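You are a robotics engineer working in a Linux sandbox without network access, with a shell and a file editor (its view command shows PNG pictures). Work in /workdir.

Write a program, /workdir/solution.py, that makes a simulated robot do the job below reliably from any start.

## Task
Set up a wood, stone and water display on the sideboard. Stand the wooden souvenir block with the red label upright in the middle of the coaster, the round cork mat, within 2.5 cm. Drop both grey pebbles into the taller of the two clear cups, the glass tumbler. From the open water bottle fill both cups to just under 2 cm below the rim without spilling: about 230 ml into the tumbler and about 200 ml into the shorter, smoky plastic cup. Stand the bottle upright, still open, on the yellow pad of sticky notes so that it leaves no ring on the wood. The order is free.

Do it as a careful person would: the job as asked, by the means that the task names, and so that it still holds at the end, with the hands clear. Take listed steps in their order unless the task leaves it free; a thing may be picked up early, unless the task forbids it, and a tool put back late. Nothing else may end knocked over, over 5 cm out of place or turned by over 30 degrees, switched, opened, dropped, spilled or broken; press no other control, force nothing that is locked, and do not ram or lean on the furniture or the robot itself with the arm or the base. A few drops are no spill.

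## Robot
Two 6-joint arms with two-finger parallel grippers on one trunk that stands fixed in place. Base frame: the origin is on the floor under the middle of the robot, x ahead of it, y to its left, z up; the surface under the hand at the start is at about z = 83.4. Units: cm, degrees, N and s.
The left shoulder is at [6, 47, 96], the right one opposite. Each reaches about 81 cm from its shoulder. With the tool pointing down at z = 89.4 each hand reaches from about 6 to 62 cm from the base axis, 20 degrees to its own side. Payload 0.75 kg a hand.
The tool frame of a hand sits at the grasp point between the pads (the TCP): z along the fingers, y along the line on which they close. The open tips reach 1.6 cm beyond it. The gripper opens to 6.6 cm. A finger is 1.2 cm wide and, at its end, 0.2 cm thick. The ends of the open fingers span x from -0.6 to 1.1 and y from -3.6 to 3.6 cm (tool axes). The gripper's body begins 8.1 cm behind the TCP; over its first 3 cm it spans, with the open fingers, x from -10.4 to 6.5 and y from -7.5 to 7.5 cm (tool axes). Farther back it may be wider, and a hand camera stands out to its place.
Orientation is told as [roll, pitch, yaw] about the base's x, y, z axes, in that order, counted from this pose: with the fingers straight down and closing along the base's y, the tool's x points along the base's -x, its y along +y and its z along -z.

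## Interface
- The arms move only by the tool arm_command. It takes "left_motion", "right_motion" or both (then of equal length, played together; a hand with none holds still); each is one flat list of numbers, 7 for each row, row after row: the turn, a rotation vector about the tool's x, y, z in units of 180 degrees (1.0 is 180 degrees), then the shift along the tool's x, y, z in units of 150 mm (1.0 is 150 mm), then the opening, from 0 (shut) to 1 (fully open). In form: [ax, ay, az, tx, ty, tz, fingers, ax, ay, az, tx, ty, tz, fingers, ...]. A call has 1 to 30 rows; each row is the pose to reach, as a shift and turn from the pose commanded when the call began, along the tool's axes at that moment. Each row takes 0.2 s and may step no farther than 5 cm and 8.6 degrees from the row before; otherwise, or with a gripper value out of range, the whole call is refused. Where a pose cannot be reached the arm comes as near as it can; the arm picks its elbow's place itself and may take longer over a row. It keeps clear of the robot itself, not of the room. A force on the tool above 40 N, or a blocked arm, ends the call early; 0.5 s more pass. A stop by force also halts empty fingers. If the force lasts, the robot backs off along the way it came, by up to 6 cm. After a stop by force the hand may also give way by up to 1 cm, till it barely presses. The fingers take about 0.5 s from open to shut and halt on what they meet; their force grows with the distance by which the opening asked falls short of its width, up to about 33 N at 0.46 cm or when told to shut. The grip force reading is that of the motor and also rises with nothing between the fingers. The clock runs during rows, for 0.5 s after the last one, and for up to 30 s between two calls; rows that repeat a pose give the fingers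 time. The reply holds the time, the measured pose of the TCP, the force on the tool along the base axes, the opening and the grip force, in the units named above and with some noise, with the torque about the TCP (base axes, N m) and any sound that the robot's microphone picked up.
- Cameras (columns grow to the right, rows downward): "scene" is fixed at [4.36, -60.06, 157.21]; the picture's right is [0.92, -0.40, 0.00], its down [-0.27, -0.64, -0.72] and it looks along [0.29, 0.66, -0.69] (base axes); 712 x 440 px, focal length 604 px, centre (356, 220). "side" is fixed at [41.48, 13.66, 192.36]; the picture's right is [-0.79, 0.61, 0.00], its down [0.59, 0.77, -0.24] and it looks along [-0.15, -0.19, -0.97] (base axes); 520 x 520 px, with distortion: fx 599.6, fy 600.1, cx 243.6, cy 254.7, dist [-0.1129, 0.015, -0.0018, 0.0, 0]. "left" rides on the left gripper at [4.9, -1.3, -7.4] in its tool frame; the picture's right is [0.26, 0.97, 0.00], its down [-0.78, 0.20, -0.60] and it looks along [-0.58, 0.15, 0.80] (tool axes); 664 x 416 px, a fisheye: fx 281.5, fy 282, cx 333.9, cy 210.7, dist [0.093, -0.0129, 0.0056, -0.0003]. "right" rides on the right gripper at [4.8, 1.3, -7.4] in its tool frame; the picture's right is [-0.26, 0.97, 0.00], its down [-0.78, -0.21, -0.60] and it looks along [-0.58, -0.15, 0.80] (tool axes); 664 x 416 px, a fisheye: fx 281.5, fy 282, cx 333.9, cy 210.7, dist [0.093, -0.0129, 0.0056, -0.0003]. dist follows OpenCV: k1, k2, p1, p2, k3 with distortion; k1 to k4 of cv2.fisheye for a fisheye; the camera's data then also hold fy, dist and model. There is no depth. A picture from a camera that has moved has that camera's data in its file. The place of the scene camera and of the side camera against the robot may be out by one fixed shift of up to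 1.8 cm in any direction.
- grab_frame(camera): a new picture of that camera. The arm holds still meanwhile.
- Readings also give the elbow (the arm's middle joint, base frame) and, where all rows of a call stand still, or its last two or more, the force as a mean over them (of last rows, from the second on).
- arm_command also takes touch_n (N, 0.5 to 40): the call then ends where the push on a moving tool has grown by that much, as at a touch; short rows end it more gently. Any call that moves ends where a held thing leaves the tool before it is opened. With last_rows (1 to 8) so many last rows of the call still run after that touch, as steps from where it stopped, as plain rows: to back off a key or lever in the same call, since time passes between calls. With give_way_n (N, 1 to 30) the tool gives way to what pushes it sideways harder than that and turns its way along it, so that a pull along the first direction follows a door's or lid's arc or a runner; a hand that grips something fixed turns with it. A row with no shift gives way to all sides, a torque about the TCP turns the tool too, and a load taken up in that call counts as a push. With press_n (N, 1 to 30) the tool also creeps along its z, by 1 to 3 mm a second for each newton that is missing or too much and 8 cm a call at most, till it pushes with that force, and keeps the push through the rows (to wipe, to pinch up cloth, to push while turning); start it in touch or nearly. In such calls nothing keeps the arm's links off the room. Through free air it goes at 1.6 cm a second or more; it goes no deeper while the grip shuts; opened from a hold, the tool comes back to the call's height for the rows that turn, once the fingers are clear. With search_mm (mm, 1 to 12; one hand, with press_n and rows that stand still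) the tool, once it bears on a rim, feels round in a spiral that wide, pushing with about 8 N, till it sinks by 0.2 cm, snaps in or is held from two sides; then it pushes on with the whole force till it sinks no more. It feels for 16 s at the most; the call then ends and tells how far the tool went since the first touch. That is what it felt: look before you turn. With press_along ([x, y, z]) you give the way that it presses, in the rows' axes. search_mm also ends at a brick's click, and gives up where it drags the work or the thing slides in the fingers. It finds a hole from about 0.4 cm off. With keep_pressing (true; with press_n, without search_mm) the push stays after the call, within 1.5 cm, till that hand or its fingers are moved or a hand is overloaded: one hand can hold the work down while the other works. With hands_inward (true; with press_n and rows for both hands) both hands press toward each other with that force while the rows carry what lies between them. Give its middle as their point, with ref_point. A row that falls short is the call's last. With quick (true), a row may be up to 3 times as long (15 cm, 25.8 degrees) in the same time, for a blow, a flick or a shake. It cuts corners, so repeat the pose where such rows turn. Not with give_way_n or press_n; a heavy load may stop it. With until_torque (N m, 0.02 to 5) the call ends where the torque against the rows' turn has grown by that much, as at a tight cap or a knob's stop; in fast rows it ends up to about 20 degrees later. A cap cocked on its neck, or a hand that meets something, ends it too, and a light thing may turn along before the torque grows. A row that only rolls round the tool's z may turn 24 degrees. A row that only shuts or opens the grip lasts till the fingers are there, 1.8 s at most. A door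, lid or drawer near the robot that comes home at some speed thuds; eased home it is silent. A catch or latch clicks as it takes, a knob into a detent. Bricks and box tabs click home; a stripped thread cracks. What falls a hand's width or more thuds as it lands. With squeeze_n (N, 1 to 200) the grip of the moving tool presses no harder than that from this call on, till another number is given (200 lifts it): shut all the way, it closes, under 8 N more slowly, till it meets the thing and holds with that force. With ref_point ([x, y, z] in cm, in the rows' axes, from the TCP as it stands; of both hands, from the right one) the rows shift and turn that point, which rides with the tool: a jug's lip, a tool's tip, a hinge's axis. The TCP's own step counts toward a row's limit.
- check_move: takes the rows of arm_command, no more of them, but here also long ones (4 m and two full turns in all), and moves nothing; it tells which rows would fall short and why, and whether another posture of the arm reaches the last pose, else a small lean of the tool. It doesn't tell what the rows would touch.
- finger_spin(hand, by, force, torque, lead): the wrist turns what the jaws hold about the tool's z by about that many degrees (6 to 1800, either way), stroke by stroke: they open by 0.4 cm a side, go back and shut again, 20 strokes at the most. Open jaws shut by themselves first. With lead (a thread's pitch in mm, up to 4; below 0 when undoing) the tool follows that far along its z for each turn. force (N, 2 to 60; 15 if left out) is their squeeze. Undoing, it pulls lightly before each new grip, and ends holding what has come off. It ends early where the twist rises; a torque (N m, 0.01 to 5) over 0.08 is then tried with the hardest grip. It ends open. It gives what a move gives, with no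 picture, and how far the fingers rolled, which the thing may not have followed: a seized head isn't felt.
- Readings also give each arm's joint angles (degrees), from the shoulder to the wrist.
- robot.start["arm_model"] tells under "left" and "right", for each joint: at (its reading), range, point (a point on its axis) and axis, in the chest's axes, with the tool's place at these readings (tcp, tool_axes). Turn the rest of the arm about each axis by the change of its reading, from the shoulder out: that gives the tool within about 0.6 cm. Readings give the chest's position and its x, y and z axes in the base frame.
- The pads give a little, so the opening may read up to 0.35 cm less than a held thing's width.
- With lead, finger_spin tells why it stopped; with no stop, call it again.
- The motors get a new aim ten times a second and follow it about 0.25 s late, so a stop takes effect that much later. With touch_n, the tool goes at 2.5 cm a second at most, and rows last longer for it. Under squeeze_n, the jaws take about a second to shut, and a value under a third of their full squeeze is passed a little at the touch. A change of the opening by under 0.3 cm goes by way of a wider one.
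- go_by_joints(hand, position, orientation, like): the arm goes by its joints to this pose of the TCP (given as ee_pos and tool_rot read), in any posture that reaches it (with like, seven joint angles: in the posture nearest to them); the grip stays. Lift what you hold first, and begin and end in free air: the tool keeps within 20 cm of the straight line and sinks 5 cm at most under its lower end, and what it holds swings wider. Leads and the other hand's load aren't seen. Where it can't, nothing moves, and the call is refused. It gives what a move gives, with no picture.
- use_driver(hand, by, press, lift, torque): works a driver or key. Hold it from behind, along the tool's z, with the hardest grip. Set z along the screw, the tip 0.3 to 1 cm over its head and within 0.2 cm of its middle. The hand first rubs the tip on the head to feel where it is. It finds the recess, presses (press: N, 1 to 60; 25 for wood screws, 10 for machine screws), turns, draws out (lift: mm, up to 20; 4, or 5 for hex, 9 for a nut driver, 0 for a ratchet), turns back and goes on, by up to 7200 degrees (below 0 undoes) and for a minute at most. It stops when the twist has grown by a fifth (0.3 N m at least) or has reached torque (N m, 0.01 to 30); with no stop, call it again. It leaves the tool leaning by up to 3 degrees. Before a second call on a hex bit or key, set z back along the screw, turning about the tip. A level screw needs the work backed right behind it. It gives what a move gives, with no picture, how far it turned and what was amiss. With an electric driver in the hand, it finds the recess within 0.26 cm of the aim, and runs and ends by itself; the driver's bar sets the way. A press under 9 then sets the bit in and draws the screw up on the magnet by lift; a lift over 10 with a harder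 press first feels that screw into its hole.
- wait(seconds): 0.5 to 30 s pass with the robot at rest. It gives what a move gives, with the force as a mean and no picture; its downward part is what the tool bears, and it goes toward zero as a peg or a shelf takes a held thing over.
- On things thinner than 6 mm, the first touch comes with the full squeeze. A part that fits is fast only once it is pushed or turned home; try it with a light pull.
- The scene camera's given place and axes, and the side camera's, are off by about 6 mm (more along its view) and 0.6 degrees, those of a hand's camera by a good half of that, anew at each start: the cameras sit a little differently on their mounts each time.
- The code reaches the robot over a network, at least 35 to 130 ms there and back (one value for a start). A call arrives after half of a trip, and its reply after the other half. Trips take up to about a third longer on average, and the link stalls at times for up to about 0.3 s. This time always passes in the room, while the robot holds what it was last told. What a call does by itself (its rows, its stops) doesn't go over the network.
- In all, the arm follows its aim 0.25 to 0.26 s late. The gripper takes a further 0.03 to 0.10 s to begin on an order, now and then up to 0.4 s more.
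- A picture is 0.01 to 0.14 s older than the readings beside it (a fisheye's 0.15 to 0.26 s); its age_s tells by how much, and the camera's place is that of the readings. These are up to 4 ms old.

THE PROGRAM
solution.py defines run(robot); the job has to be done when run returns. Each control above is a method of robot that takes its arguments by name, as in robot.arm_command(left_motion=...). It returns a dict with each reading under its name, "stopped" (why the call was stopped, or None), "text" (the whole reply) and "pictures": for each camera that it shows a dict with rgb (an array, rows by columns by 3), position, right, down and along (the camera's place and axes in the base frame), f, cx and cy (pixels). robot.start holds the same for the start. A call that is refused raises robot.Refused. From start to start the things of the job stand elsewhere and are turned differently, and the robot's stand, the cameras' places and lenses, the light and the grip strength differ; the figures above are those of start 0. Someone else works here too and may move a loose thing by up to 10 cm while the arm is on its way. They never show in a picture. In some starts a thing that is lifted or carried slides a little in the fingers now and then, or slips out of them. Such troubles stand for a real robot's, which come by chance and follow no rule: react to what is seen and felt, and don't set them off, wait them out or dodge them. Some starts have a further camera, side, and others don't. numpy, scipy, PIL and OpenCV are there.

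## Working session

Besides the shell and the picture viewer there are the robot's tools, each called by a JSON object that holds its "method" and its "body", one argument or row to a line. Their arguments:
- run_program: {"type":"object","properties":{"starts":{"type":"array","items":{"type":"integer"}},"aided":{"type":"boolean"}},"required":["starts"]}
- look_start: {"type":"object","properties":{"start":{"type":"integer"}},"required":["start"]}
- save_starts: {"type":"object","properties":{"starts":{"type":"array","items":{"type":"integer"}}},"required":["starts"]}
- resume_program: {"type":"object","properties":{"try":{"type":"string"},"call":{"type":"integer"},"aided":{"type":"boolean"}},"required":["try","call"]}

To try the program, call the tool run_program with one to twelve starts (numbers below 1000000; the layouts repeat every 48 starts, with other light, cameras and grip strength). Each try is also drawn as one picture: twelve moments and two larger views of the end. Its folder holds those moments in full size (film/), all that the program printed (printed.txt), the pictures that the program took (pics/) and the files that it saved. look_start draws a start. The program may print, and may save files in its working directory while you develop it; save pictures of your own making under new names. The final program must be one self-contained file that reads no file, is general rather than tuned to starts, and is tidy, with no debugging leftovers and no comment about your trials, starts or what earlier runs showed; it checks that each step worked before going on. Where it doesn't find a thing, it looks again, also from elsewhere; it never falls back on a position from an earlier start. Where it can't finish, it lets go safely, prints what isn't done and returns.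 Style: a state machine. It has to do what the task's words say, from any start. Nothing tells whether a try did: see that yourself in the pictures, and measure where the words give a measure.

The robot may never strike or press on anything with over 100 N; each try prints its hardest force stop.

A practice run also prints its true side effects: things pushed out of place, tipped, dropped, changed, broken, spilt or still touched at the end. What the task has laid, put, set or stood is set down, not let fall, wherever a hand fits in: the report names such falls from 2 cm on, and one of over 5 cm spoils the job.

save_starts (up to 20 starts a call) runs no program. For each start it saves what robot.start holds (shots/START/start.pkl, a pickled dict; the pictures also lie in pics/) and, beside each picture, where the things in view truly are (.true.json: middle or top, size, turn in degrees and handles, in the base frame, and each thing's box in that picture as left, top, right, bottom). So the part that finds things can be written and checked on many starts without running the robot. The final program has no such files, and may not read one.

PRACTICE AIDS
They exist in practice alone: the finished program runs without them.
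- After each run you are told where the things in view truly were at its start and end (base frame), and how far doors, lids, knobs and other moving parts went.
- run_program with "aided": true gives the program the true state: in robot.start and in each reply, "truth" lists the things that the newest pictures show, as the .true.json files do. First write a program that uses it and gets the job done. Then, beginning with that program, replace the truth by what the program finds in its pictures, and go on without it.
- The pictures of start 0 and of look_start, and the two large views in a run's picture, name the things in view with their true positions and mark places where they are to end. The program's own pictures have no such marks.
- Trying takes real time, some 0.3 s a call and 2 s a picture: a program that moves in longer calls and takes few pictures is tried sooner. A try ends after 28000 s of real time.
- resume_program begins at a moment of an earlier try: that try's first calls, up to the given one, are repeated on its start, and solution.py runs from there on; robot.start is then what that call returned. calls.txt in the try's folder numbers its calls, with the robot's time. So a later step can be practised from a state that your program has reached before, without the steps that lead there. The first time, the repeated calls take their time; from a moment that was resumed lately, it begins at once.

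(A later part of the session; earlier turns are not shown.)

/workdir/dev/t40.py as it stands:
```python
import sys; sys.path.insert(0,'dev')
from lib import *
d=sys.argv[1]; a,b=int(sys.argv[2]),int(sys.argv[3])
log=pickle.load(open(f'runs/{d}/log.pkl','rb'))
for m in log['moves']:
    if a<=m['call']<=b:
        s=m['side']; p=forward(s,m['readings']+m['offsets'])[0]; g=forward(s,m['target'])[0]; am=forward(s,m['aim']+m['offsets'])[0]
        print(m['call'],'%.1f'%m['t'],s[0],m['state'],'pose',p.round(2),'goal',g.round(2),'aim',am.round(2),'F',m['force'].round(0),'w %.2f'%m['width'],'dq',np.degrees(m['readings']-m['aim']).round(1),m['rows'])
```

```bash
cd /workdir; for d in runs/011* runs/012*; do echo "## $d"; grep -E "grasp (left|right)|held v|touch_down|left the tool|choice grasp the block|heard" $d/dev.txt | sed -e 's/err \[[^]]*\] [0-9.]*deg//' | cut -c1-130 | grep -v "TEXT None \['stops"; done
```

```text
## runs/011_start104
 32  32.8    choice grasp the block cost 5.0 3 q [ 36.   3. 116.  27.  49. -70.]
 42  64.0    grasp left  F [-4.  5.  4.] w 4.93
 49  77.0    held v13 [0.37 0.3  0.05 0.07] change [0. 0. 0.] [0. 0. 0.] tilt 0.3 w 4.93
 63  89.5    touch_down left  F [ 1. -3.  1.] w 4.95 above [ 0.21 -0.15 -0.49]
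 86 120.8    touch_down right  F [-6. -2.  5.] w 4.61 above [ 0.06  0.05 -0.33]
 88 123.8    grasp right  F [-6. -2.  5.] w 2.15
115 158.3    touch_down right  F [ 0. -4.  8.] w 4.56 above [ 0.08  0.01 -0.07]
117 161.2    grasp right  F [-2.  2.  8.] w 1.95
149 205.2    grasp right  F [-3.  0.  5.] w 5.92
153 209.0    held v24 [0.62 0.49 0.52 0.48] change [ 0.01  0.05 -0.14] [-0.2 -0.4 -0. ] tilt 1.3 w 5.91
161 230.0    held v26 [0.52 0.44 0.38 0.31] change [-0.28  0.15 -0.01] [0.4 0.4 0. ] tilt 45.0 w 5.92
211 271.0    held v37 [0.5  0.45 0.33 0.33] change [-0.06  0.14 -0.02] [0.6 0.2 0. ] tilt 46.9 w 5.91
220 297.0    held v39 [0.61 0.51 0.42 0.39] change [ 0.56 -0.22  0.08] [-0.7 -2.1 -0. ] tilt 44.9 w 5.91
259 337.1    held v49 [0.58 0.45 0.39 0.37] change [ 0.03 -0.01 -0.  ] [-0.  -0.2 -0. ] tilt 0.3 w 5.90
274 350.7    touch_down right  F [1. 1. 0.] w 5.90 above [ 0.06  0.02 -0.6 ]
## runs/011_start105
 32  31.1    choice grasp the block cost 5.4 19 q [ 37.   8.  89.  13.  75. -58.]
 41  59.5    grasp right  F [-1. -1.  4.] w 1.48
 50  74.2    held v13 [-0.02  0.09  0.17  0.16] change [0. 0. 0.] [0. 0. 0.] tilt 0.3 w 0.95
 61  83.8    touch_down right  F [-11. -20.  -1.] w 0.96 above [ 0.01 -0.03  0.17]
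174 223.7    touch_down right  F [-3. -2.  7.] w 4.61 above [0.08 0.07 0.02]
176 227.1    grasp right  F [ 1. -1.  7.] w 1.74
178 228.1    TEXT stopped in row 7 (right hand): the held thing left the tool; the commanded pose is now the measured one ['stops 
178 230.9 !! Trouble: the right arm stopped: stopped in row 7 (right hand): the held thing left the tool; the commanded pose is no
199 260.9    touch_down right  F [-7. -3.  7.] w 4.62 above [-0.    0.04 -0.01]
201 264.3    grasp right  F [-3. -1.  7.] w 1.98
231 307.2    grasp right  F [2. 3. 6.] w 5.76
236 312.3    held v31 [0.57 0.41 0.51 0.43] change [ 0.06 -0.16  0.16] [-0.6 -1.5 -0. ] tilt 1.2 w 5.76
245 336.2    held v33 [0.52 0.47 0.45 0.39] change [-0.2   0.09  0.03] [0.  0.1 0. ] tilt 44.2 w 5.78
293 375.5    held v43 [0.46 0.45 0.36 0.33] change [-0.34  0.29 -0.06] [1.1 1.3 0. ] tilt 48.1 w 5.77
301 393.0    held v45 [0.52 0.41 0.37 0.38] change [ 0.61 -0.33  0.12] [-1.  -2.1  0. ] tilt 45.3 w 5.74
341 431.3    held v56 [0.54 0.46 0.41 0.41] change [ 0.09 -0.    0.01] [ 0.  -0.3 -0. ] tilt 0.3 w 5.71
353 441.5    touch_down right  F [ 7.  3. -1.] w 5.71 above [0.09 0.11 0.02]
## runs/011_start106
## runs/011_start107
 32  30.4    choice grasp the block cost 2.9 2 q [ 32.  -3. 129.  45.  43. -88.]
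 41  60.6    grasp left  F [-3.  5.  3.] w 4.93
 48  74.8    held v13 [ 0.37  0.05  0.08 -0.01] change [0. 0. 0.] [0. 0. 0.] tilt 0.6 w 4.93
 62  85.7    touch_down left  F [ 2. -6.  3.] w 4.96 above [ 0.22 -0.18 -0.63]
 83 115.0    touch_down right  F [-3. -2.  6.] w 4.64 above [-0.01 -0.02  0.27]
 85 118.1    grasp right  F [-1.  3.  5.] w 1.90
111 149.6    touch_down right  F [-3. -3.  6.] w 4.60 above [-0.07  0.01  0.19]
113 152.5    grasp right  F [-6. -7.  4.] w 1.99
144 193.4    grasp right  F [1. 3. 5.] w 5.83
149 198.5    held v24 [0.57 0.46 0.45 0.47] change [0.08 0.06 0.03] [ 0.4 -0.5 -0. ] tilt 0.8 w 5.83
157 214.7    held v26 [0.52 0.43 0.39 0.41] change [-0.1  0.1 -0. ] [0.3 0.1 0. ] tilt 45.0 w 5.83
208 251.0    held v37 [0.48 0.33 0.33 0.35] change [0.12 0.03 0.03] [ 0.3 -0.6 -0. ] tilt 45.5 w 5.85
215 259.2    held v39 [0.53 0.37 0.42 0.43] change [ 0.09 -0.07 -0.  ] [-0.4 -0.3 -0. ] tilt 45.2 w 5.85
260 298.1    held v51 [0.47 0.34 0.3  0.35] change [-0.17 -0.11  0.03] [-0.3  0.1 -0. ] tilt 0.3 w 5.69
273 308.4    touch_down right  F [2. 3. 5.] w 5.70 above [0.17 0.04 0.07]
## runs/012_start108
 33  30.6    choice grasp the block cost 5.6 23 q [ 26.   2. 111.  50.  56. -89.]
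 41  59.3    grasp right  F [-10.  -7.   2.] w 0.94
 49  73.7    held v13 [0.35 0.29 0.1  0.08] change [0. 0. 0.] [0. 0. 0.] tilt 0.4 w 0.94
 63  85.2    touch_down right  F [ -6. -13.  -1.] w 0.94 above [ 0.    0.1  -0.24]
 84 112.7    touch_down right  F [-2.  0. 10.] w 4.63 above [ 0.01 -0.01  0.08]
 86 115.8    grasp right  F [-4. -1.  8.] w 1.92
111 147.6    touch_down right  F [-1.  3. 10.] w 4.66 above [0.1  0.02 0.17]
113 150.7    grasp right  F [-9. -9.  5.] w 1.87
145 194.0    grasp right  F [2. 0. 1.] w 5.89
149 198.0    held v24 [0.58 0.48 0.43 0.34] change [ 0.41 -0.07  0.22] [ 0.1 -1.3 -0. ] tilt 0.4 w 5.89
158 217.6    held v26 [0.51 0.43 0.41 0.3 ] change [-0.   -0.18  0.01] [-0.8 -0.4 -0. ] tilt 44.1 w 5.93
207 253.2    held v36 [0.5  0.38 0.39 0.24] change [ 0.37 -0.02  0.03] [-0.  -1.3 -0. ] tilt 45.2 w 5.89
215 268.4    held v38 [0.56 0.41 0.38 0.29] change [-0.18  0.06 -0.02] [0.3 0.7 0. ] tilt 45.5 w 5.90
260 311.4    held v49 [0.6  0.54 0.41 0.3 ] change [-0.05 -0.03 -0.03] [-0.2  0.1  0. ] tilt 0.4 w 5.87
272 321.0    touch_down right  F [1. 1. 1.] w 5.87 above [0.05 0.1  0.21]
## runs/012_start109
 33  30.5    choice grasp the block cost 6.6 21 q [ 34.  12.  89.  27.  64. -65.]
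 43  61.6    grasp right  F [5. 3. 8.] w 0.97
 67  93.3    touch_down right  F [-4. -3.  2.] w 0.96 above [ 0.16  0.17 -0.07]
 81 113.0    touch_down right  F [ 0.  3. 13.] w 4.56 above [0.08 0.06 0.11]
 83 115.9    grasp right  F [-0.  0. 10.] w 1.91
118 165.7    touch_down right  F [-6. -2. 10.] w 4.67 above [0.03 0.12 0.52]
145 204.6    touch_down right  F [-7. -0. 11.] w 4.63 above [0.11 0.05 0.11]
147 207.3    grasp right  F [-8. -0. 12.] w 2.50
191 272.2    grasp right  F [-1.  1.  7.] w 5.86
196 277.0    held v32 [0.55 0.39 0.46 0.37] change [-0.31  0.19 -0.11] [ 0.7 -0.2  0. ] tilt 0.6 w 5.83
204 294.5    held v34 [0.55 0.44 0.52 0.43] change [ 0.1  -0.09 -0.03] [-0.3 -0.8  0. ] tilt 44.7 w 5.83
254 331.8    held v45 [0.51 0.44 0.36 0.36] change [0.05 0.02 0.  ] [ 0.1 -0.2  0. ] tilt 45.9 w 5.81
261 342.7    held v47 [0.58 0.47 0.43 0.41] change [ 0.07 -0.04  0.01] [-0.2 -0.3  0. ] tilt 44.9 w 5.81
305 384.4    held v59 [0.58 0.44 0.39 0.33] change [ 0.47 -0.22  0.07] [-0.7 -1.6  0. ] tilt 1.4 w 5.79
317 394.2    touch_down right  F [1. 2. 1.] w 5.80 above [-0.    0.16  0.16]
## runs/012_start110
 33  31.4    choice grasp the block cost 5.5 21 q [ 29.   1. 103.  29.  63. -71.]
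 41  60.4    grasp right  F [-1. -3.  7.] w 0.95
 48  73.7    held v13 [0.45 0.   0.08 0.03] change [ 1.15 -0.6  -0.2 ] [-0.7 -4.6  1.8] tilt 4.8 w 0.95
 63  86.5    touch_down right  F [-2. -5.  0.] w 0.95 above [ 0.06  0.21 -0.54]
 85 116.5    touch_down right  F [-0. -2. 15.] w 4.60 above [ 0.04 -0.09 -0.27]
 87 119.7    grasp right  F [-5. -3. 14.] w 2.05
112 150.9    touch_down right  F [-3. -0. 17.] w 4.71 above [-0.    0.07 -0.26]
114 154.1    grasp right  F [-5. -5. 17.] w 2.50
195 275.5    grasp right  F [-1. -2.  5.] w 5.61
200 280.5    held v37 [0.27 0.34 0.27 0.19] change [0. 0. 0.] [0. 0. 0.] tilt 1.1 w 5.54
209 307.6    held v39 [0.16 0.23 0.16 0.08] change [0. 0. 0.] [0. 0. 0.] tilt 44.3 w 5.55
260 346.0    held v50 [0.07 0.23 0.12 0.08] change [0. 0. 0.] [0. 0. 0.] tilt 46.4 w 5.55
269 366.7    held v52 [0.11 0.21 0.16 0.11] change [0. 0. 0.] [0. 0. 0.] tilt 45.0 w 5.52
309 411.7    held v62 [0.07 0.23 0.25 0.16] change [0. 0. 0.] [0. 0. 0.] tilt 0.1 w 5.43
320 421.2    touch_down right  F [ 1. -1. -1.] w 5.43 above [ 0.17 -0.09  0.48]
344 463.3    grasp right  F [-1.  1.  4.] w 5.67
353 475.9    held v68 [0.5  0.33 0.36 0.23] change [-0.25  0.11  0.1 ] [ 0.8 -0.5  0. ] tilt 1.0 w 5.67
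366 486.9    touch_down right  F [ 1.  2. -3.] w 5.67 above [ 0.03  0.06 -0.13]
## runs/012_start111
 33  31.1    choice grasp the block cost 5.4 15 q [ 54.  34.  50.   9.  85. 144.]
 45  64.9    grasp left  F [-1.  2.  4.] w 0.93
 52  79.3    held v13 [ 0.48 -0.03  0.17 -0.03] change [-0.06  0.4   0.08] [1.2 0.  4.1] tilt 1.2 w 0.93
 65  89.8    touch_down left  F [-1.  1.  5.] w 0.92 above [ 0.11 -0.21 -0.02]
 87 120.5    touch_down right  F [ 0. -1. 16.] w 4.62 above [ 0.06 -0.01 -0.18]
 89 124.0    grasp right  F [-9. -2. 18.] w 2.13
114 152.0    touch_down right  F [ 5.  1. 11.] w 4.67 above [ 0.04  0.06 -0.38]
116 155.1    grasp right  F [-2. -0. 10.] w 2.05
145 194.3    grasp right  F [ 0. -2.  7.] w 5.89
150 198.6    held v24 [0.59 0.49 0.48 0.5 ] change [ 0.35 -0.02 -0.09] [-0.2 -0.8 -0. ] tilt 1.1 w 5.89
159 220.5    held v26 [0.54 0.41 0.38 0.38] change [-0.12  0.05  0.03] [ 0.  -0.2 -0. ] tilt 44.4 w 5.89
215 259.8    held v39 [0.51 0.43 0.34 0.31] change [ 0.2  -0.01  0.01] [ 0.  -0.5 -0. ] tilt 47.6 w 5.88
220 265.3    held v41 [0.49 0.39 0.34 0.32] change [-0.02  0.01 -0.  ] [ 0.   0.1 -0. ] tilt 47.1 w 5.88
225 270.0    held v43 [0.5  0.39 0.35 0.33] change [-0.01  0.01 -0.01] [-0.   0.1 -0. ] tilt 47.0 w 5.88
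230 274.7    held v45 [0.49 0.41 0.33 0.32] change [0. 0. 0.] [-0. -0. -0.] tilt 46.7 w 5.88
235 279.6    held v47 [0.49 0.4  0.31 0.32] change [-0.03  0.01 -0.  ] [ 0.  0. -0.] tilt 46.6 w 5.88
246 295.9    held v50 [0.56 0.41 0.45 0.43] change [ 0.18 -0.06  0.03] [-0.1 -0.4 -0. ] tilt 0.2 w 5.85
259 306.5    touch_down right  F [ 3.  4. -3.] w 5.86 above [-0.05  0.14 -0.56]
## runs/012_start112
 33  31.9    choice grasp the block cost 3.0 3 q [ 34.   0. 119.  27.  49. -72.]
 41  62.6    grasp left  F [1. 1. 6.] w 4.97
 48  74.9    held v13 [0.31 0.16 0.18 0.07] change [0. 0. 0.] [0. 0. 0.] tilt 0.3 w 4.97
 61  85.7    touch_down left  F [ 1. -0.  5.] w 4.97 above [ 0.11 -0.1  -0.46]
 87 120.2    touch_down right  F [-6. -2.  4.] w 4.64 above [-0.01  0.12 -0.02]
 89 123.4    grasp right  F [ 2. -0.  6.] w 1.93
117 157.8    touch_down right  F [ 3. -3. 11.] w 4.63 above [ 0.08  0.01 -0.26]
119 161.0    grasp right  F [-3. -2.  9.] w 2.10
120 161.0    TEXT stopped in row 2 (right hand): the held thing left the tool; the commanded pose is now the measured one ['stoppe
120 162.6 !! Trouble: the right arm stopped: stopped in row 2 (right hand): the held thing left the tool; the commanded pose is no
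142 194.5    touch_down right  F [-4. -3.  7.] w 4.62 above [0.   0.03 0.02]
144 197.5    grasp right  F [ 6. -2. 10.] w 2.28
178 243.6    grasp right  F [-1. -0.  7.] w 5.84
182 247.4    held v27 [0.62 0.54 0.52 0.5 ] change [-0.35 -0.03 -0.23] [0.2 1.5 0. ] tilt 1.7 w 5.89
191 269.8    held v29 [0.52 0.44 0.38 0.32] change [ 0.07  0.22 -0.01] [ 0.5 -0.4  0. ] tilt 44.9 w 5.87
248 312.6    held v42 [0.41 0.32 0.34 0.25] change [ 0.05 -0.13  0.11] [-0.5  0.7  0. ] tilt 46.5 w 5.84
256 331.8    held v44 [0.31 0.59 0.31 0.2 ] change [ 1.2  -0.03 -0.7 ] [ 0.5 -6.3  0. ] tilt 42.5 w 5.81
310 387.6    held v56 [0.56 0.52 0.36 0.17] change [ 0.67  0.04 -0.09] [ 0.3 -2.6  0. ] tilt 2.7 w 5.78
322 397.6    touch_down right  F [ 1. -1.  3.] w 5.80 above [ 0.11  0.03 -0.07]
## runs/012_start113
 33  31.1    choice grasp the block cost 5.9 13 q [ 51.  30.  61.  20.  66. 137.]
 43  63.5    grasp left  F [-3.  1.  3.] w 0.91
 54  82.5    held v13 [ 0.59  0.19  0.1  -0.34] change [0.03 0.56 0.02] [ 0.5 -0.4  5.3] tilt 1.0 w 0.91
 66  92.5    touch_down left  F [-3.  1.  3.] w 0.91 above [-0.04 -0.34 -0.29]
 89 123.9    touch_down right  F [-2. -2.  6.] w 4.62 above [ 0.14  0.07 -0.04]
 91 126.9    grasp right  F [2. 0. 6.] w 2.07
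116 155.3    touch_down right  F [-4. -4.  7.] w 4.62 above [-0.02 -0.02 -0.13]
118 158.2    grasp right  F [-4. -4.  4.] w 2.59
147 194.7    grasp right  F [-2. -0.  3.] w 5.88
152 199.2    held v24 [0.54 0.47 0.45 0.4 ] change [-0.47  0.37 -0.04] [1.5 1.7 0. ] tilt 2.5 w 5.88
158 213.2    held v26 [0.56 0.42 0.34 0.33] change [ 0.01 -0.1   0.01] [-0.6 -0.2  0. ] tilt 45.6 w 5.89
210 250.5    held v38 [0.54 0.34 0.29 0.3 ] change [ 0.27 -0.07  0.01] [-0.2 -0.9 -0. ] tilt 45.7 w 5.88
218 261.2    held v40 [0.49 0.38 0.35 0.24] change [-0.11  0.04 -0.02] [0.1 0.3 0. ] tilt 45.0 w 5.87
261 303.1    held v50 [0.57 0.41 0.4  0.34] change [ 0.68 -0.34 -0.01] [-1.1 -2.4 -0. ] tilt 2.2 w 5.82
274 313.6    touch_down right  F [2. 0. 1.] w 5.82 above [ 0.03  0.08 -0.56]
## runs/012_start114
 33  31.7    choice grasp the block cost 5.2 23 q [ 40.   7. 105.  48.  47. -77.]
 41  62.8    grasp right  F [-4. -7.  2.] w 0.95
 49  76.1    held v13 [ 0.45  0.15  0.13 -0.1 ] change [ 0.26 -0.06  0.01] [ 0.1 -0.5  1.4] tilt 0.6 w 0.94
 62  87.3    touch_down right  F [ -6. -11.  -1.] w 0.94 above [-0.07  0.22 -0.35]
 83 115.4    touch_down right  F [-5. -6. 14.] w 4.49 above [ 0.08 -0.05  0.06]
 85 118.6    grasp right  F [-5. -3.  9.] w 1.85
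111 153.6    touch_down right  F [ 1.  2. 12.] w 4.69 above [ 0.16 -0.05 -0.18]
113 157.0    grasp right  F [ -7. -10.   7.] w 2.02
142 198.1    grasp right  F [-1.  0.  6.] w 5.84
147 203.2    held v24 [0.47 0.52 0.38 0.36] change [0.14 0.08 0.02] [ 0.5 -1.3 -0. ] tilt 1.4 w 5.81
154 218.3    held v26 [0.46 0.47 0.36 0.33] change [ 0.1  -0.01  0.03] [-0.4 -0.8 -0. ] tilt 44.0 w 5.81
206 257.8    held v37 [0.37 0.29 0.23 0.22] change [0. 0. 0.] [0. 0. 0.] tilt 46.3 w 5.69
214 272.8    held v39 [0.48 0.39 0.28 0.17] change [-0.17 -0.09 -0.11] [-0.4 -1.9  0. ] tilt 44.0 w 5.63
254 312.9    held v49 [0.49 0.49 0.39 0.25] change [-0.05 -0.07 -0.03] [-0.3  0.2  0. ] tilt 0.4 w 5.62
266 322.9    touch_down right  F [3. 1. 2.] w 5.61 above [ 0.01  0.19 -0.2 ]
## runs/012_start115
 33  32.3    choice grasp the block cost 5.1 21 q [ 38.   8.  94.  26.  60. -59.]
 45  65.5    grasp right  F [ 2.  0. -0.] w 1.50
 54  80.8    held v13 [0.05 0.12 0.41 0.36] change [-0.23 -0.9  -2.  ] [-1.9 -0.7  0.9] tilt 2.0 w 0.95
 66  92.1    touch_down right  F [-5. -8. -0.] w 0.95 above [-0.16  0.22  0.13]
 88 121.7    touch_down right  F [0. 0. 7.] w 4.59 above [ 0.03 -0.04 -0.13]
 90 125.0    grasp right  F [-2. -0.  7.] w 1.84
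127 177.2    touch_down right  F [-2. -2.  8.] w 4.54 above [ 0.02  0.02 -0.11]
129 180.1    grasp right  F [0. 3. 7.] w 2.33
132 183.2    TEXT stopped in row 9 (right hand): the held thing left the tool; the commanded pose is now the measured one ['heard:
132 186.0 !! Trouble: the right arm stopped: stopped in row 9 (right hand): the held thing left the tool; the commanded pose is no
133 186.0    TEXT None ['heard: thud']
203 276.5    grasp right  F [-0. -2.  5.] w 5.87
207 280.4    held v30 [0.59 0.51 0.44 0.41] change [ 0.04 -0.16  0.18] [-0.2  0.2  0. ] tilt 0.7 w 5.87
215 301.9    held v32 [0.55 0.43 0.37 0.29] change [-0.02  0.01  0.02] [-0.2 -0.2 -0. ] tilt 44.3 w 5.85
265 341.5    held v43 [0.49 0.37 0.38 0.29] change [0.08 0.04 0.  ] [ 0.3 -0.2 -0. ] tilt 46.4 w 5.85
270 348.3    held v45 [0.5  0.39 0.34 0.26] change [ 0.   -0.01  0.  ] [-0. -0. -0.] tilt 46.2 w 5.87
275 354.5    held v47 [0.51 0.38 0.29 0.23] change [ 0. -0. -0.] [ 0. -0. -0.] tilt 46.0 w 5.87
280 360.5    held v49 [0.5  0.37 0.29 0.25] change [ 0.02 -0.01  0.  ] [-0.  -0.1 -0. ] tilt 45.7 w 5.87
285 366.4    held v51 [0.5  0.37 0.33 0.24] change [ 0.01 -0.   -0.  ] [-0.  -0.1 -0. ] tilt 45.6 w 5.87
297 392.2    held v54 [0.53 0.55 0.23 0.22] change [ 0.5  -0.09 -0.17] [-0.9 -5.1 -0. ] tilt 4.5 w 5.72
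313 406.9    touch_down right  F [-3. -2.  4.] w 5.72 above [ 0.06  0.07 -0.06]
```

```bash
cd /workdir; python dev/t40.py 012_start115 43 66 | cut -c1-150; python dev/t40.py 012_start115 127 133| cut -c1-150;  python dev/t40.py 011_start105 39 50| cut -c1-150
```

```text
43 63.0 r pick_block pose [37.7  -8.35 93.63] goal [37.78 -8.26 94.02] aim [37.38 -8.08 94.32] F [ 5.  4. -1.] w 6.60 dq [-0.2  0.9 -0.4 -1.   0.3  0.
44 64.4 r pick_block pose [37.61 -8.32 93.56] goal [37.78 -8.26 94.02] aim [37.38 -8.08 94.32] F [ 2.  1. -0.] w 1.50 dq [-0.2  0.9 -0.2 -0.6  0.2  0.
45 65.5 r pick_block pose [37.61 -8.32 93.56] goal [37.78 -8.26 94.02] aim [37.38 -8.08 94.32] F [ 2.  0. -0.] w 1.50 dq [-0.2  0.9 -0.2 -0.6  0.2  0.
46 67.1 r pick_block pose [37.37 -8.47 95.86] goal [37.78 -8.26 97.52] aim [37.35 -8.08 97.82] F [ 1. -0. -8.] w 1.60 dq [-0.2  1.7  0.8 -0.4 -0.2 -0.
47 68.5 r pick_block pose [37.7  -8.23 96.92] goal [37.78 -8.26 97.52] aim [37.64 -7.94 99.16] F [  1.   1. -10.] w 0.95 dq [-0.1  2.2  0.3 -0.7  0.2 
48 69.3 r pick_block pose [37.68 -8.22 97.45] goal [37.78 -8.26 97.52] aim [37.69 -7.98 99.64] F [ 5.  4. -6.] w 0.95 dq [-0.   2.2  0.2 -0.8  0.5  0.
49 74.5 l place_block pose [31.44 20.38 93.46] goal [31.58 20.17 93.51] aim [31.58 20.17 93.51] F [-11.   4.  -1.] w 6.58 dq [ 0.3 -0.5  0.3 -1.2 -0.4
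50 77.9 r place_block pose [30.84  6.91 99.49] goal [30.76  6.98 97.88] aim [ 30.5    7.18 100.34] F [-10. -19.  -7.] w 0.95 dq [-0.3  0.5  0.5 -0.5 -
51 79.1 r place_block pose [30.76  6.94 98.31] goal [30.76  6.98 97.88] aim [30.45  7.25 99.04] F [-12. -21.  -7.] w 0.95 dq [-0.3  0.6  0.  -0.6  0.5
52 80.0 r place_block pose [30.8   7.   98.23] goal [30.76  6.98 97.88] aim [30.45  7.28 98.7 ] F [ 0. -2.  3.] w 0.95 dq [-0.3  0.5 -0.3 -0.7  0.8 -0
53 80.8 l place_block pose [31.56 20.33 93.51] goal [31.58 20.17 93.51] aim [31.58 20.17 93.51] F [-6.  3.  1.] w 6.58 dq [ 0.2 -0.3 -0.  -1.1 -0.2  0
55 82.6 r place_block pose [30.75  7.68 99.17] goal [30.81  7.86 99.18] aim [ 30.49   8.14 100.02] F [-12. -20.  -6.] w 0.95 dq [-0.1  0.1  0.9 -1.1  
56 83.5 r place_block pose [30.71  7.86 98.89] goal [30.81  7.86 98.78] aim [30.52  8.2  99.62] F [ -9. -15.  -3.] w 0.95 dq [-0.1  0.5 -0.  -1.   0.8
57 84.4 r place_block pose [30.79  7.99 98.86] goal [30.81  7.86 98.38] aim [30.56  8.2  99.19] F [2. 3. 6.] w 0.95 dq [-0.   0.5 -0.6 -1.1  0.9  0.2]
58 85.2 r place_block pose [30.82  8.09 98.55] goal [30.81  7.86 98.13] aim [30.57  8.17 98.79] F [2. 2. 5.] w 0.95 dq [-0.   0.6 -0.9 -1.1  0.9  0.1]
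59 86.0 r place_block pose [30.77  7.97 97.93] goal [30.81  7.86 97.73] aim [30.57  8.1  98.26] F [3. 4. 5.] w 0.95 dq [ 0.   0.5 -0.7 -1.1  0.9  0.3]
60 86.9 r place_block pose [30.76  7.98 97.65] goal [30.81  7.86 97.33] aim [30.59  8.07 97.8 ] F [1. 3. 5.] w 0.95 dq [ 0.1  0.5 -0.8 -1.1  0.9  0.7]
61 87.7 r place_block pose [30.74  7.95 97.08] goal [30.81  7.86 96.93] aim [30.61  8.03 97.31] F [2. 3. 5.] w 0.95 dq [ 0.1  0.4 -0.6 -1.1  0.7  0.7]
62 88.5 r place_block pose [30.75  7.94 96.74] goal [30.81  7.86 96.53] aim [30.64  8.   96.86] F [1. 4. 4.] w 0.95 dq [ 0.1  0.3 -0.5 -1.2  0.5  0.5]
63 89.5 r place_block pose [30.74  7.98 96.42] goal [30.81  7.86 96.13] aim [30.66  7.98 96.4 ] F [4. 6. 8.] w 0.95 dq [ 0.2  0.2 -0.5 -1.   0.4  0.4]
64 90.3 r place_block pose [30.72  8.22 96.44] goal [30.81  7.86 95.73] aim [30.68  7.94 95.91] F [ 3.  6. 10.] w 0.95 dq [ 0.2 -0.2 -0.5 -0.4 -0.3  0
65 91.3 r place_block pose [30.74  8.24 96.45] goal [30.81  7.86 95.48] aim [30.71  7.83 95.45] F [ 7. 14. 15.] w 0.95 dq [ 0.3 -0.4 -0.8 -0.3 -0.3  0
66 92.1 r place_block pose [30.65  8.08 96.5 ] goal [30.81  7.86 96.46] aim [30.71  7.83 96.43] F [-5. -8. -0.] w 0.95 dq [ 0.3 -0.1  0.3 -0.1 -1.1 -0
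127 177.2 r pick_pebble pose [ 28.42 -27.62  85.11] goal [ 28.39 -27.64  85.16] aim [ 28.16 -27.86  84.71] F [-2. -2.  8.] w 4.54 dq [ 0.4 -0.5 -0.3 -
128 179.1 r pick_pebble pose [ 28.33 -27.61  85.09] goal [ 28.39 -27.64  85.16] aim [ 28.16 -27.86  84.71] F [1. 3. 7.] w 2.33 dq [ 0.3 -0.5 -0.3 -0.4
129 180.1 r pick_pebble pose [ 28.33 -27.61  85.09] goal [ 28.39 -27.64  85.16] aim [ 28.16 -27.86  84.71] F [0. 3. 7.] w 2.33 dq [ 0.3 -0.5 -0.3 -0.4
130 181.2 r pick_pebble pose [ 28.09 -28.05  85.15] goal [ 28.39 -27.64  86.16] aim [ 28.17 -27.85  85.7 ] F [ 0.  2. -9.] w 2.33 dq [ 0.1  0.9  0.3 -
131 183.2 r pick_pebble pose [ 26.9  -28.33  91.88] goal [ 27.05 -28.    93.09] aim [ 26.92 -28.12  92.6 ] F [ 2.  1. -9.] w 2.33 dq [ 0.2  1.2  0.3 -
132 186.0 r drop_pebble pose [ 33.83 -19.31  99.16] goal [ 33.83 -19.31  99.16] aim [ 33.83 -19.31  99.16] F [9. 7. 2.] w 0.00 dq [0. 0. 0. 0. 0. 0.] 
133 187.4 r recover pose [ 33.6  -19.45  99.08] goal [ 33.83 -19.31  99.16] aim [ 33.83 -19.31  99.16] F [9. 8. 4.] w 6.61 dq [ 0.2  0.   0.2 -0.2  0.
39 57.0 r pick_block pose [ 37.7  -15.78  93.98] goal [ 37.7  -15.79  94.06] aim [ 37.43 -15.65  93.58] F [2. 1. 7.] w 6.61 dq [-0.1 -0.3 -0.4 -0.7  0
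40 58.4 r pick_block pose [ 37.6  -15.68  93.76] goal [ 37.7  -15.79  94.06] aim [ 37.43 -15.65  93.58] F [-0. -1.  4.] w 1.48 dq [ 0.  -0.  -0.4 -0.5
41 59.5 r pick_block pose [ 37.6  -15.68  93.76] goal [ 37.7  -15.79  94.06] aim [ 37.43 -15.65  93.58] F [-1. -1.  4.] w 1.48 dq [ 0.  -0.  -0.4 -0.5
42 61.1 r pick_block pose [ 37.41 -15.8   95.32] goal [ 37.7  -15.79  97.56] aim [ 37.45 -15.61  97.07] F [ -0.   0. -11.] w 1.47 dq [ 0.1  1.9  0.4 -
43 62.5 r pick_block pose [ 37.52 -15.78  96.91] goal [ 37.7  -15.79  97.56] aim [ 37.64 -15.64  98.87] F [  1.   1. -10.] w 0.96 dq [ 0.2  2.1  0.5 -
44 63.4 r pick_block pose [ 37.64 -15.78  97.33] goal [ 37.7  -15.79  97.56] aim [ 37.77 -15.66  99.4 ] F [  1.   1. -10.] w 0.96 dq [ 0.2  2.2  0.5 -
45 67.2 l place_block pose [26.26 17.77 96.32] goal [26.16 17.53 96.05] aim [26.16 17.53 96.05] F [ 2. -0.  7.] w 6.58 dq [ 0.1 -0.6  0.1 -1.8  0.4  1
46 71.1 r place_block pose [33.85  4.47 99.75] goal [33.67  4.59 98.04] aim [ 33.65   4.61 100.36] F [-14. -25. -10.] w 0.96 dq [-0.   0.7 -0.3 -0.7  
47 72.3 r place_block pose [33.76  4.66 98.9 ] goal [33.67  4.59 98.04] aim [33.51  4.72 98.99] F [3. 4. 5.] w 0.96 dq [ 0.1  0.4 -0.6 -0.9  0.4 -0.2]
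48 73.4 r place_block pose [33.62  4.62 98.25] goal [33.67  4.59 98.04] aim [33.44  4.67 98.3 ] F [2. 1. 3.] w 0.95 dq [ 0.1  0.3 -0.5 -0.7  0.4 -0. ]
49 74.2 l place_block pose [26.14 17.74 96.09] goal [26.16 17.53 96.05] aim [26.16 17.53 96.05] F [0. 2. 4.] w 6.58 dq [ 0.3 -0.4  0.4 -2.  -0.   1.7]
```

```bash
cd /workdir; cat src/00_head.py src/20_arm.py; sed -n 1,60p src/30_calib.py; head -20 dev/lib.py; cat build.sh
```

```text
"""Set up the wood, stone and water display on the sideboard.

All lengths are in cm and all places in the robot's base frame.
"""
import copy
import itertools

import cv2
import numpy as np
from scipy.optimize import least_squares, minimize
from scipy.spatial.transform import Rotation

TABLE = 83.4
UP = np.array([0.0, 0.0, 1.0])
TOOL_DOWN = np.diag([-1.0, 1.0, -1.0])
FULL_OPENING = 6.6


# ---------------------------------------------------------------- geometry

def unit(v):
    v = np.asarray(v, float)
    return v / (np.linalg.norm(v, axis=-1, keepdims=True) + 1e-12)


def turn(rotvec):
    """Rotation matrices of rotation vectors (radians)."""
    return Rotation.from_rotvec(np.array(rotvec, float)).as_matrix()


def turn_of(matrix):
    """Rotation vectors (radians) of rotation matrices."""
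    return Rotation.from_matrix(matrix).as_rotvec()


def heading_vector(degrees):
    return np.array([np.cos(np.radians(degrees)), np.sin(np.radians(degrees)), 0.0])


def heading_of(v):
    return float(np.degrees(np.arctan2(v[1], v[0])))


def tilt_of(axes):
    return float(np.degrees(np.arccos(min(axes[2, 2], 1.0))))


def tool_axes(heading, dip, roll=0.0):
    """Axes of a tool that points to a heading, dips below the level and is rolled about itself."""
    angles = np.stack(np.broadcast_arrays(heading, 90.0 + np.asarray(dip), roll), -1)
    return Rotation.from_euler("ZYZ", angles, degrees=True).as_matrix()


def on_table(xy, height=0.0):
    return np.array([xy[0], xy[1], TABLE + height])


def flat_distance(a, b):
    return float(np.hypot(a[0] - b[0], a[1] - b[1]))


def polyline(corners, spacing, closed=False):
    """Points and tangents along the straight pieces between corners."""
    corners = np.asarray(corners, float)
    if closed:
        corners = np.vstack([corners, corners[:1]])
    points, tangents = [], []
    for a, b in zip(corners[:-1], corners[1:]):
        count = max(2, int(round(np.linalg.norm(b - a) / spacing)))
        points.append(a + (b - a) * ((np.arange(count) + 0.5) / count)[:, None])
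        tangents.append(np.tile(unit(b - a), (count, 1)))
    return np.vstack(points), np.vstack(tangents)


def circle(radius, height, count):
    """Points and tangents of a level circle round the z axis."""
    a = (np.arange(count) + 0.5) * 2 * np.pi / count
    return (np.c_[radius * np.cos(a), radius * np.sin(a), np.full(count, float(height))],
            np.c_[-np.sin(a), np.cos(a), np.zeros(count)])


def joined(*parts):
    return tuple(np.concatenate(column, axis=-2) for column in zip(*parts))


# ---------------------------------------------------------------- the arms' kinematics

JOINT_RANGES = np.radians([[-175, 175], [-104, 70], [2, 178], [-175, 175], [-105, 126], [-175, 175]])
UPPER_ARM, ELBOW_OFFSET, FOREARM, WRIST_TO_TCP = 30.0, 5.95, 30.0, 19.97
SHOULDERS = {"left": np.array([6.0, 47.0, 96.0]), "right": np.array([6.0, -47.0, 96.0])}
JOINT_SIGNS = {"left": np.array([-1, 1, 1, -1, 1, -1]), "right": np.ones(6)}


def about(axis, angles):
    """Rotation matrices about the base's y (1) or z (2) axis, for angles of any array shape."""
    a, b = (axis + 1) % 3, (axis + 2) % 3
    matrix = np.zeros(np.shape(angles) + (3, 3))
    matrix[..., axis, axis] = 1
    matrix[..., a, a] = matrix[..., b, b] = np.cos(angles)
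    matrix[..., b, a] = np.sin(angles)
    matrix[..., a, b] = -np.sin(angles)
    return matrix


def forward(side, joints):
    """The TCP, the tool's axes and the elbow for joint angles."""
    q = np.moveaxis(joints * JOINT_SIGNS[side], -1, 0)
    upper = about(2, q[0]) @ about(1, q[1])
    elbow = SHOULDERS[side] + upper @ [ELBOW_OFFSET, 0, UPPER_ARM]
    fore = upper @ about(1, q[2])
    axes = fore @ about(2, q[3]) @ about(1, q[4]) @ about(2, q[5])
    return elbow + FOREARM * fore[..., 2] + WRIST_TO_TCP * axes[..., 2], axes, elbow


def inverse(side, place, axes, bend):
    """Joint angles for tool poses with the wrist bent one way (1) or the other (-1), and the degrees they spare."""
    wrist = place - WRIST_TO_TCP * axes[..., 2] - SHOULDERS[side]
    upper, lean = np.hypot(ELBOW_OFFSET, UPPER_ARM), np.arctan2(ELBOW_OFFSET, UPPER_ARM)
    cosine = ((wrist ** 2).sum(-1) - upper ** 2 - FOREARM ** 2) / (2 * upper * FOREARM)
    knee = np.arccos(np.clip(cosine, -1, 1))
    q1 = np.arctan2(wrist[..., 1], wrist[..., 0])
    q2 = (np.arctan2(np.hypot(wrist[..., 0], wrist[..., 1]), wrist[..., 2]) - lean
          - np.arctan2(FOREARM * np.sin(knee), upper + FOREARM * np.cos(knee)))
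    hand = np.swapaxes(about(2, q1) @ about(1, q2 + knee + lean), -1, -2) @ axes
    joints = np.stack([q1, q2, knee + lean, np.arctan2(bend * hand[..., 1, 2], bend * hand[..., 0, 2]),
                       bend * np.arccos(np.clip(hand[..., 2, 2], -1, 1)),
                       np.arctan2(bend * hand[..., 2, 1], -bend * hand[..., 2, 0])], -1) * JOINT_SIGNS[side]
    spare = np.minimum(joints - JOINT_RANGES[:, 0], JOINT_RANGES[:, 1] - joints).min(-1)
    spare = np.minimum(spare, np.minimum(np.abs(joints[..., 4]) - 0.15, knee - 0.3))
    return joints, np.degrees(spare)
# ---------------------------------------------------------------- views and the arms' calibration

class View:
    """A picture of a hand's camera, with the joint angles at which it was taken."""

    def __init__(self, side, joints, mount, rgb, mask):
        self.side, self.joints, self.mount, self.rgb, self.mask = side, joints, mount, rgb, mask
        self.tensor = edge_tensor(log_colours(rgb)) * mask[..., None]
        self.colours = cv2.GaussianBlur(log_colours(rgb), (0, 0), 1.2)
        grey = cv2.GaussianBlur(log_colours(rgb.mean(2)), (0, 0), 0.6)
        self.grey = np.clip((grey - np.log(14.0)) * 86, 0, 255).astype(np.uint8)
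        self.fields = {}
        self.locate(np.zeros(6))

    def locate(self, offsets):
        self.tcp, self.tool, _ = forward(self.side, self.joints + offsets)
        self.camera = self.mount.carried(self.tcp, self.tool)

    def field(self, spread):
        if spread not in self.fields:
            self.fields[spread] = edge_field(self.tensor, spread, 0.012) * self.mask[..., None]
        return self.fields[spread]

    def shows(self, uv):
        return sample(self.mask, uv) > 0

    def within(self, origin, axes):
        """This view as if a frame at this pose lay on the sideboard at x = y = 0."""
        other = copy.copy(self)
        other.camera = self.camera.posed(TABLE * UP + (self.camera.place - origin) @ axes, axes.T @ self.camera.axes)
        return other

    def hiding(self, name, origin, axes):
        """This view without the part that a thing at a pose covers."""
        other = copy.copy(self)
        other.mask = self.mask.copy()
        for x, y, half_x, half_y, radius, bottom, top in SOLIDS[name]:
            corners = np.array(level_corners(half_x, half_y, 0))[:, None] + dots(radius + 0.3, 0) + [x, y, 0]
            skin = corners.reshape(-1, 1, 3) + np.linspace(max(bottom, 0), top, 6)[:, None] * UP
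            cv2.fillConvexPoly(other.mask, cv2.convexHull(self.camera.pixels(origin + skin.reshape(-1, 3) @ axes.T).astype(np.int32)), 0)
        return other

    def features(self):
        """Rays in the camera's axes and descriptors of the picture's distinct spots."""
        sift = cv2.SIFT_create(1500, 3, 0.015, 10)
        spots, looks = sift.detectAndCompute(self.grey, cv2.erode(self.mask, None, iterations=2))
        if len(spots) < 2:
            return np.zeros((2, 3)), np.zeros((2, 128))
        rays = self.camera.rays([spot.pt for spot in spots]) @ self.camera.axes
        return rays, np.sqrt(looks / looks.sum(1, keepdims=True))


def ray_gaps(place_a, rays_a, place_b, rays_b):
    """The angle by which two cameras' rays miss each other."""
    base = unit(place_b - place_a)
    levers = np.sqrt((np.cross(rays_a, base) ** 2 + np.cross(rays_b, base) ** 2).sum(-1))
    return (np.cross(rays_a, rays_b) * base).sum(-1) / (levers + 1e-9)


def matched_rays(views):
import sys,glob,pickle,json,os,time
sys.path.insert(0,'/workdir/dev')
exec(''.join(open(f).read() for f in sorted(glob.glob('/workdir/src/*.py'))))
from mont import mont
from tl import load
np.set_printoptions(precision=2,suppress=True,linewidth=170)
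def reading_axes(a): return Rotation.from_euler('xyz',a,degrees=True).as_matrix()@TOOL_DOWN
def given_mount(st,h):
    C=Camera(st['pictures'][h]); Rt=reading_axes(st[h+'_tool_rot'])
    return C.posed(Rt.T@(C.place-st[h+'_ee_pos']),Rt.T@C.axes)
def load_survey(d):
    rec=pickle.load(open(d+'/rec.pkl','rb')); st=rec[0]
    for h in('left','right'):
        j=json.load(open(f'{d}/pics/000_{h}.json')); j['rgb']=cv2.imread(f'{d}/pics/000_{h}.png')[:,:,::-1]; st['pictures'][h]=j
    return st,rec
def truth_of(s):
    _,th=load(s%48); return th
def draw(im,uv,col=(0,0,255),k=1):
    for u,v in np.reshape(uv,(-1,2)):
        if 0<=(u+.5)*k<im.shape[1]-1 and 0<=(v+.5)*k<im.shape[0]-1: im[int((v+.5)*k),int((u+.5)*k)]=col
#!/bin/bash
# build.sh [final]
cd /workdir
python - "$1" <<'P'
import glob,sys
s='\n\n'.join(open(f).read().strip('\n')+'\n' for f in sorted(glob.glob('src/*.py')))
if sys.argv[1]!='final': s+=open('dev/wrap.py').read()
open('solution.py','w').write(s); compile(s,'solution.py','exec'); print(len(s.split('\n')),'lines')
P
```

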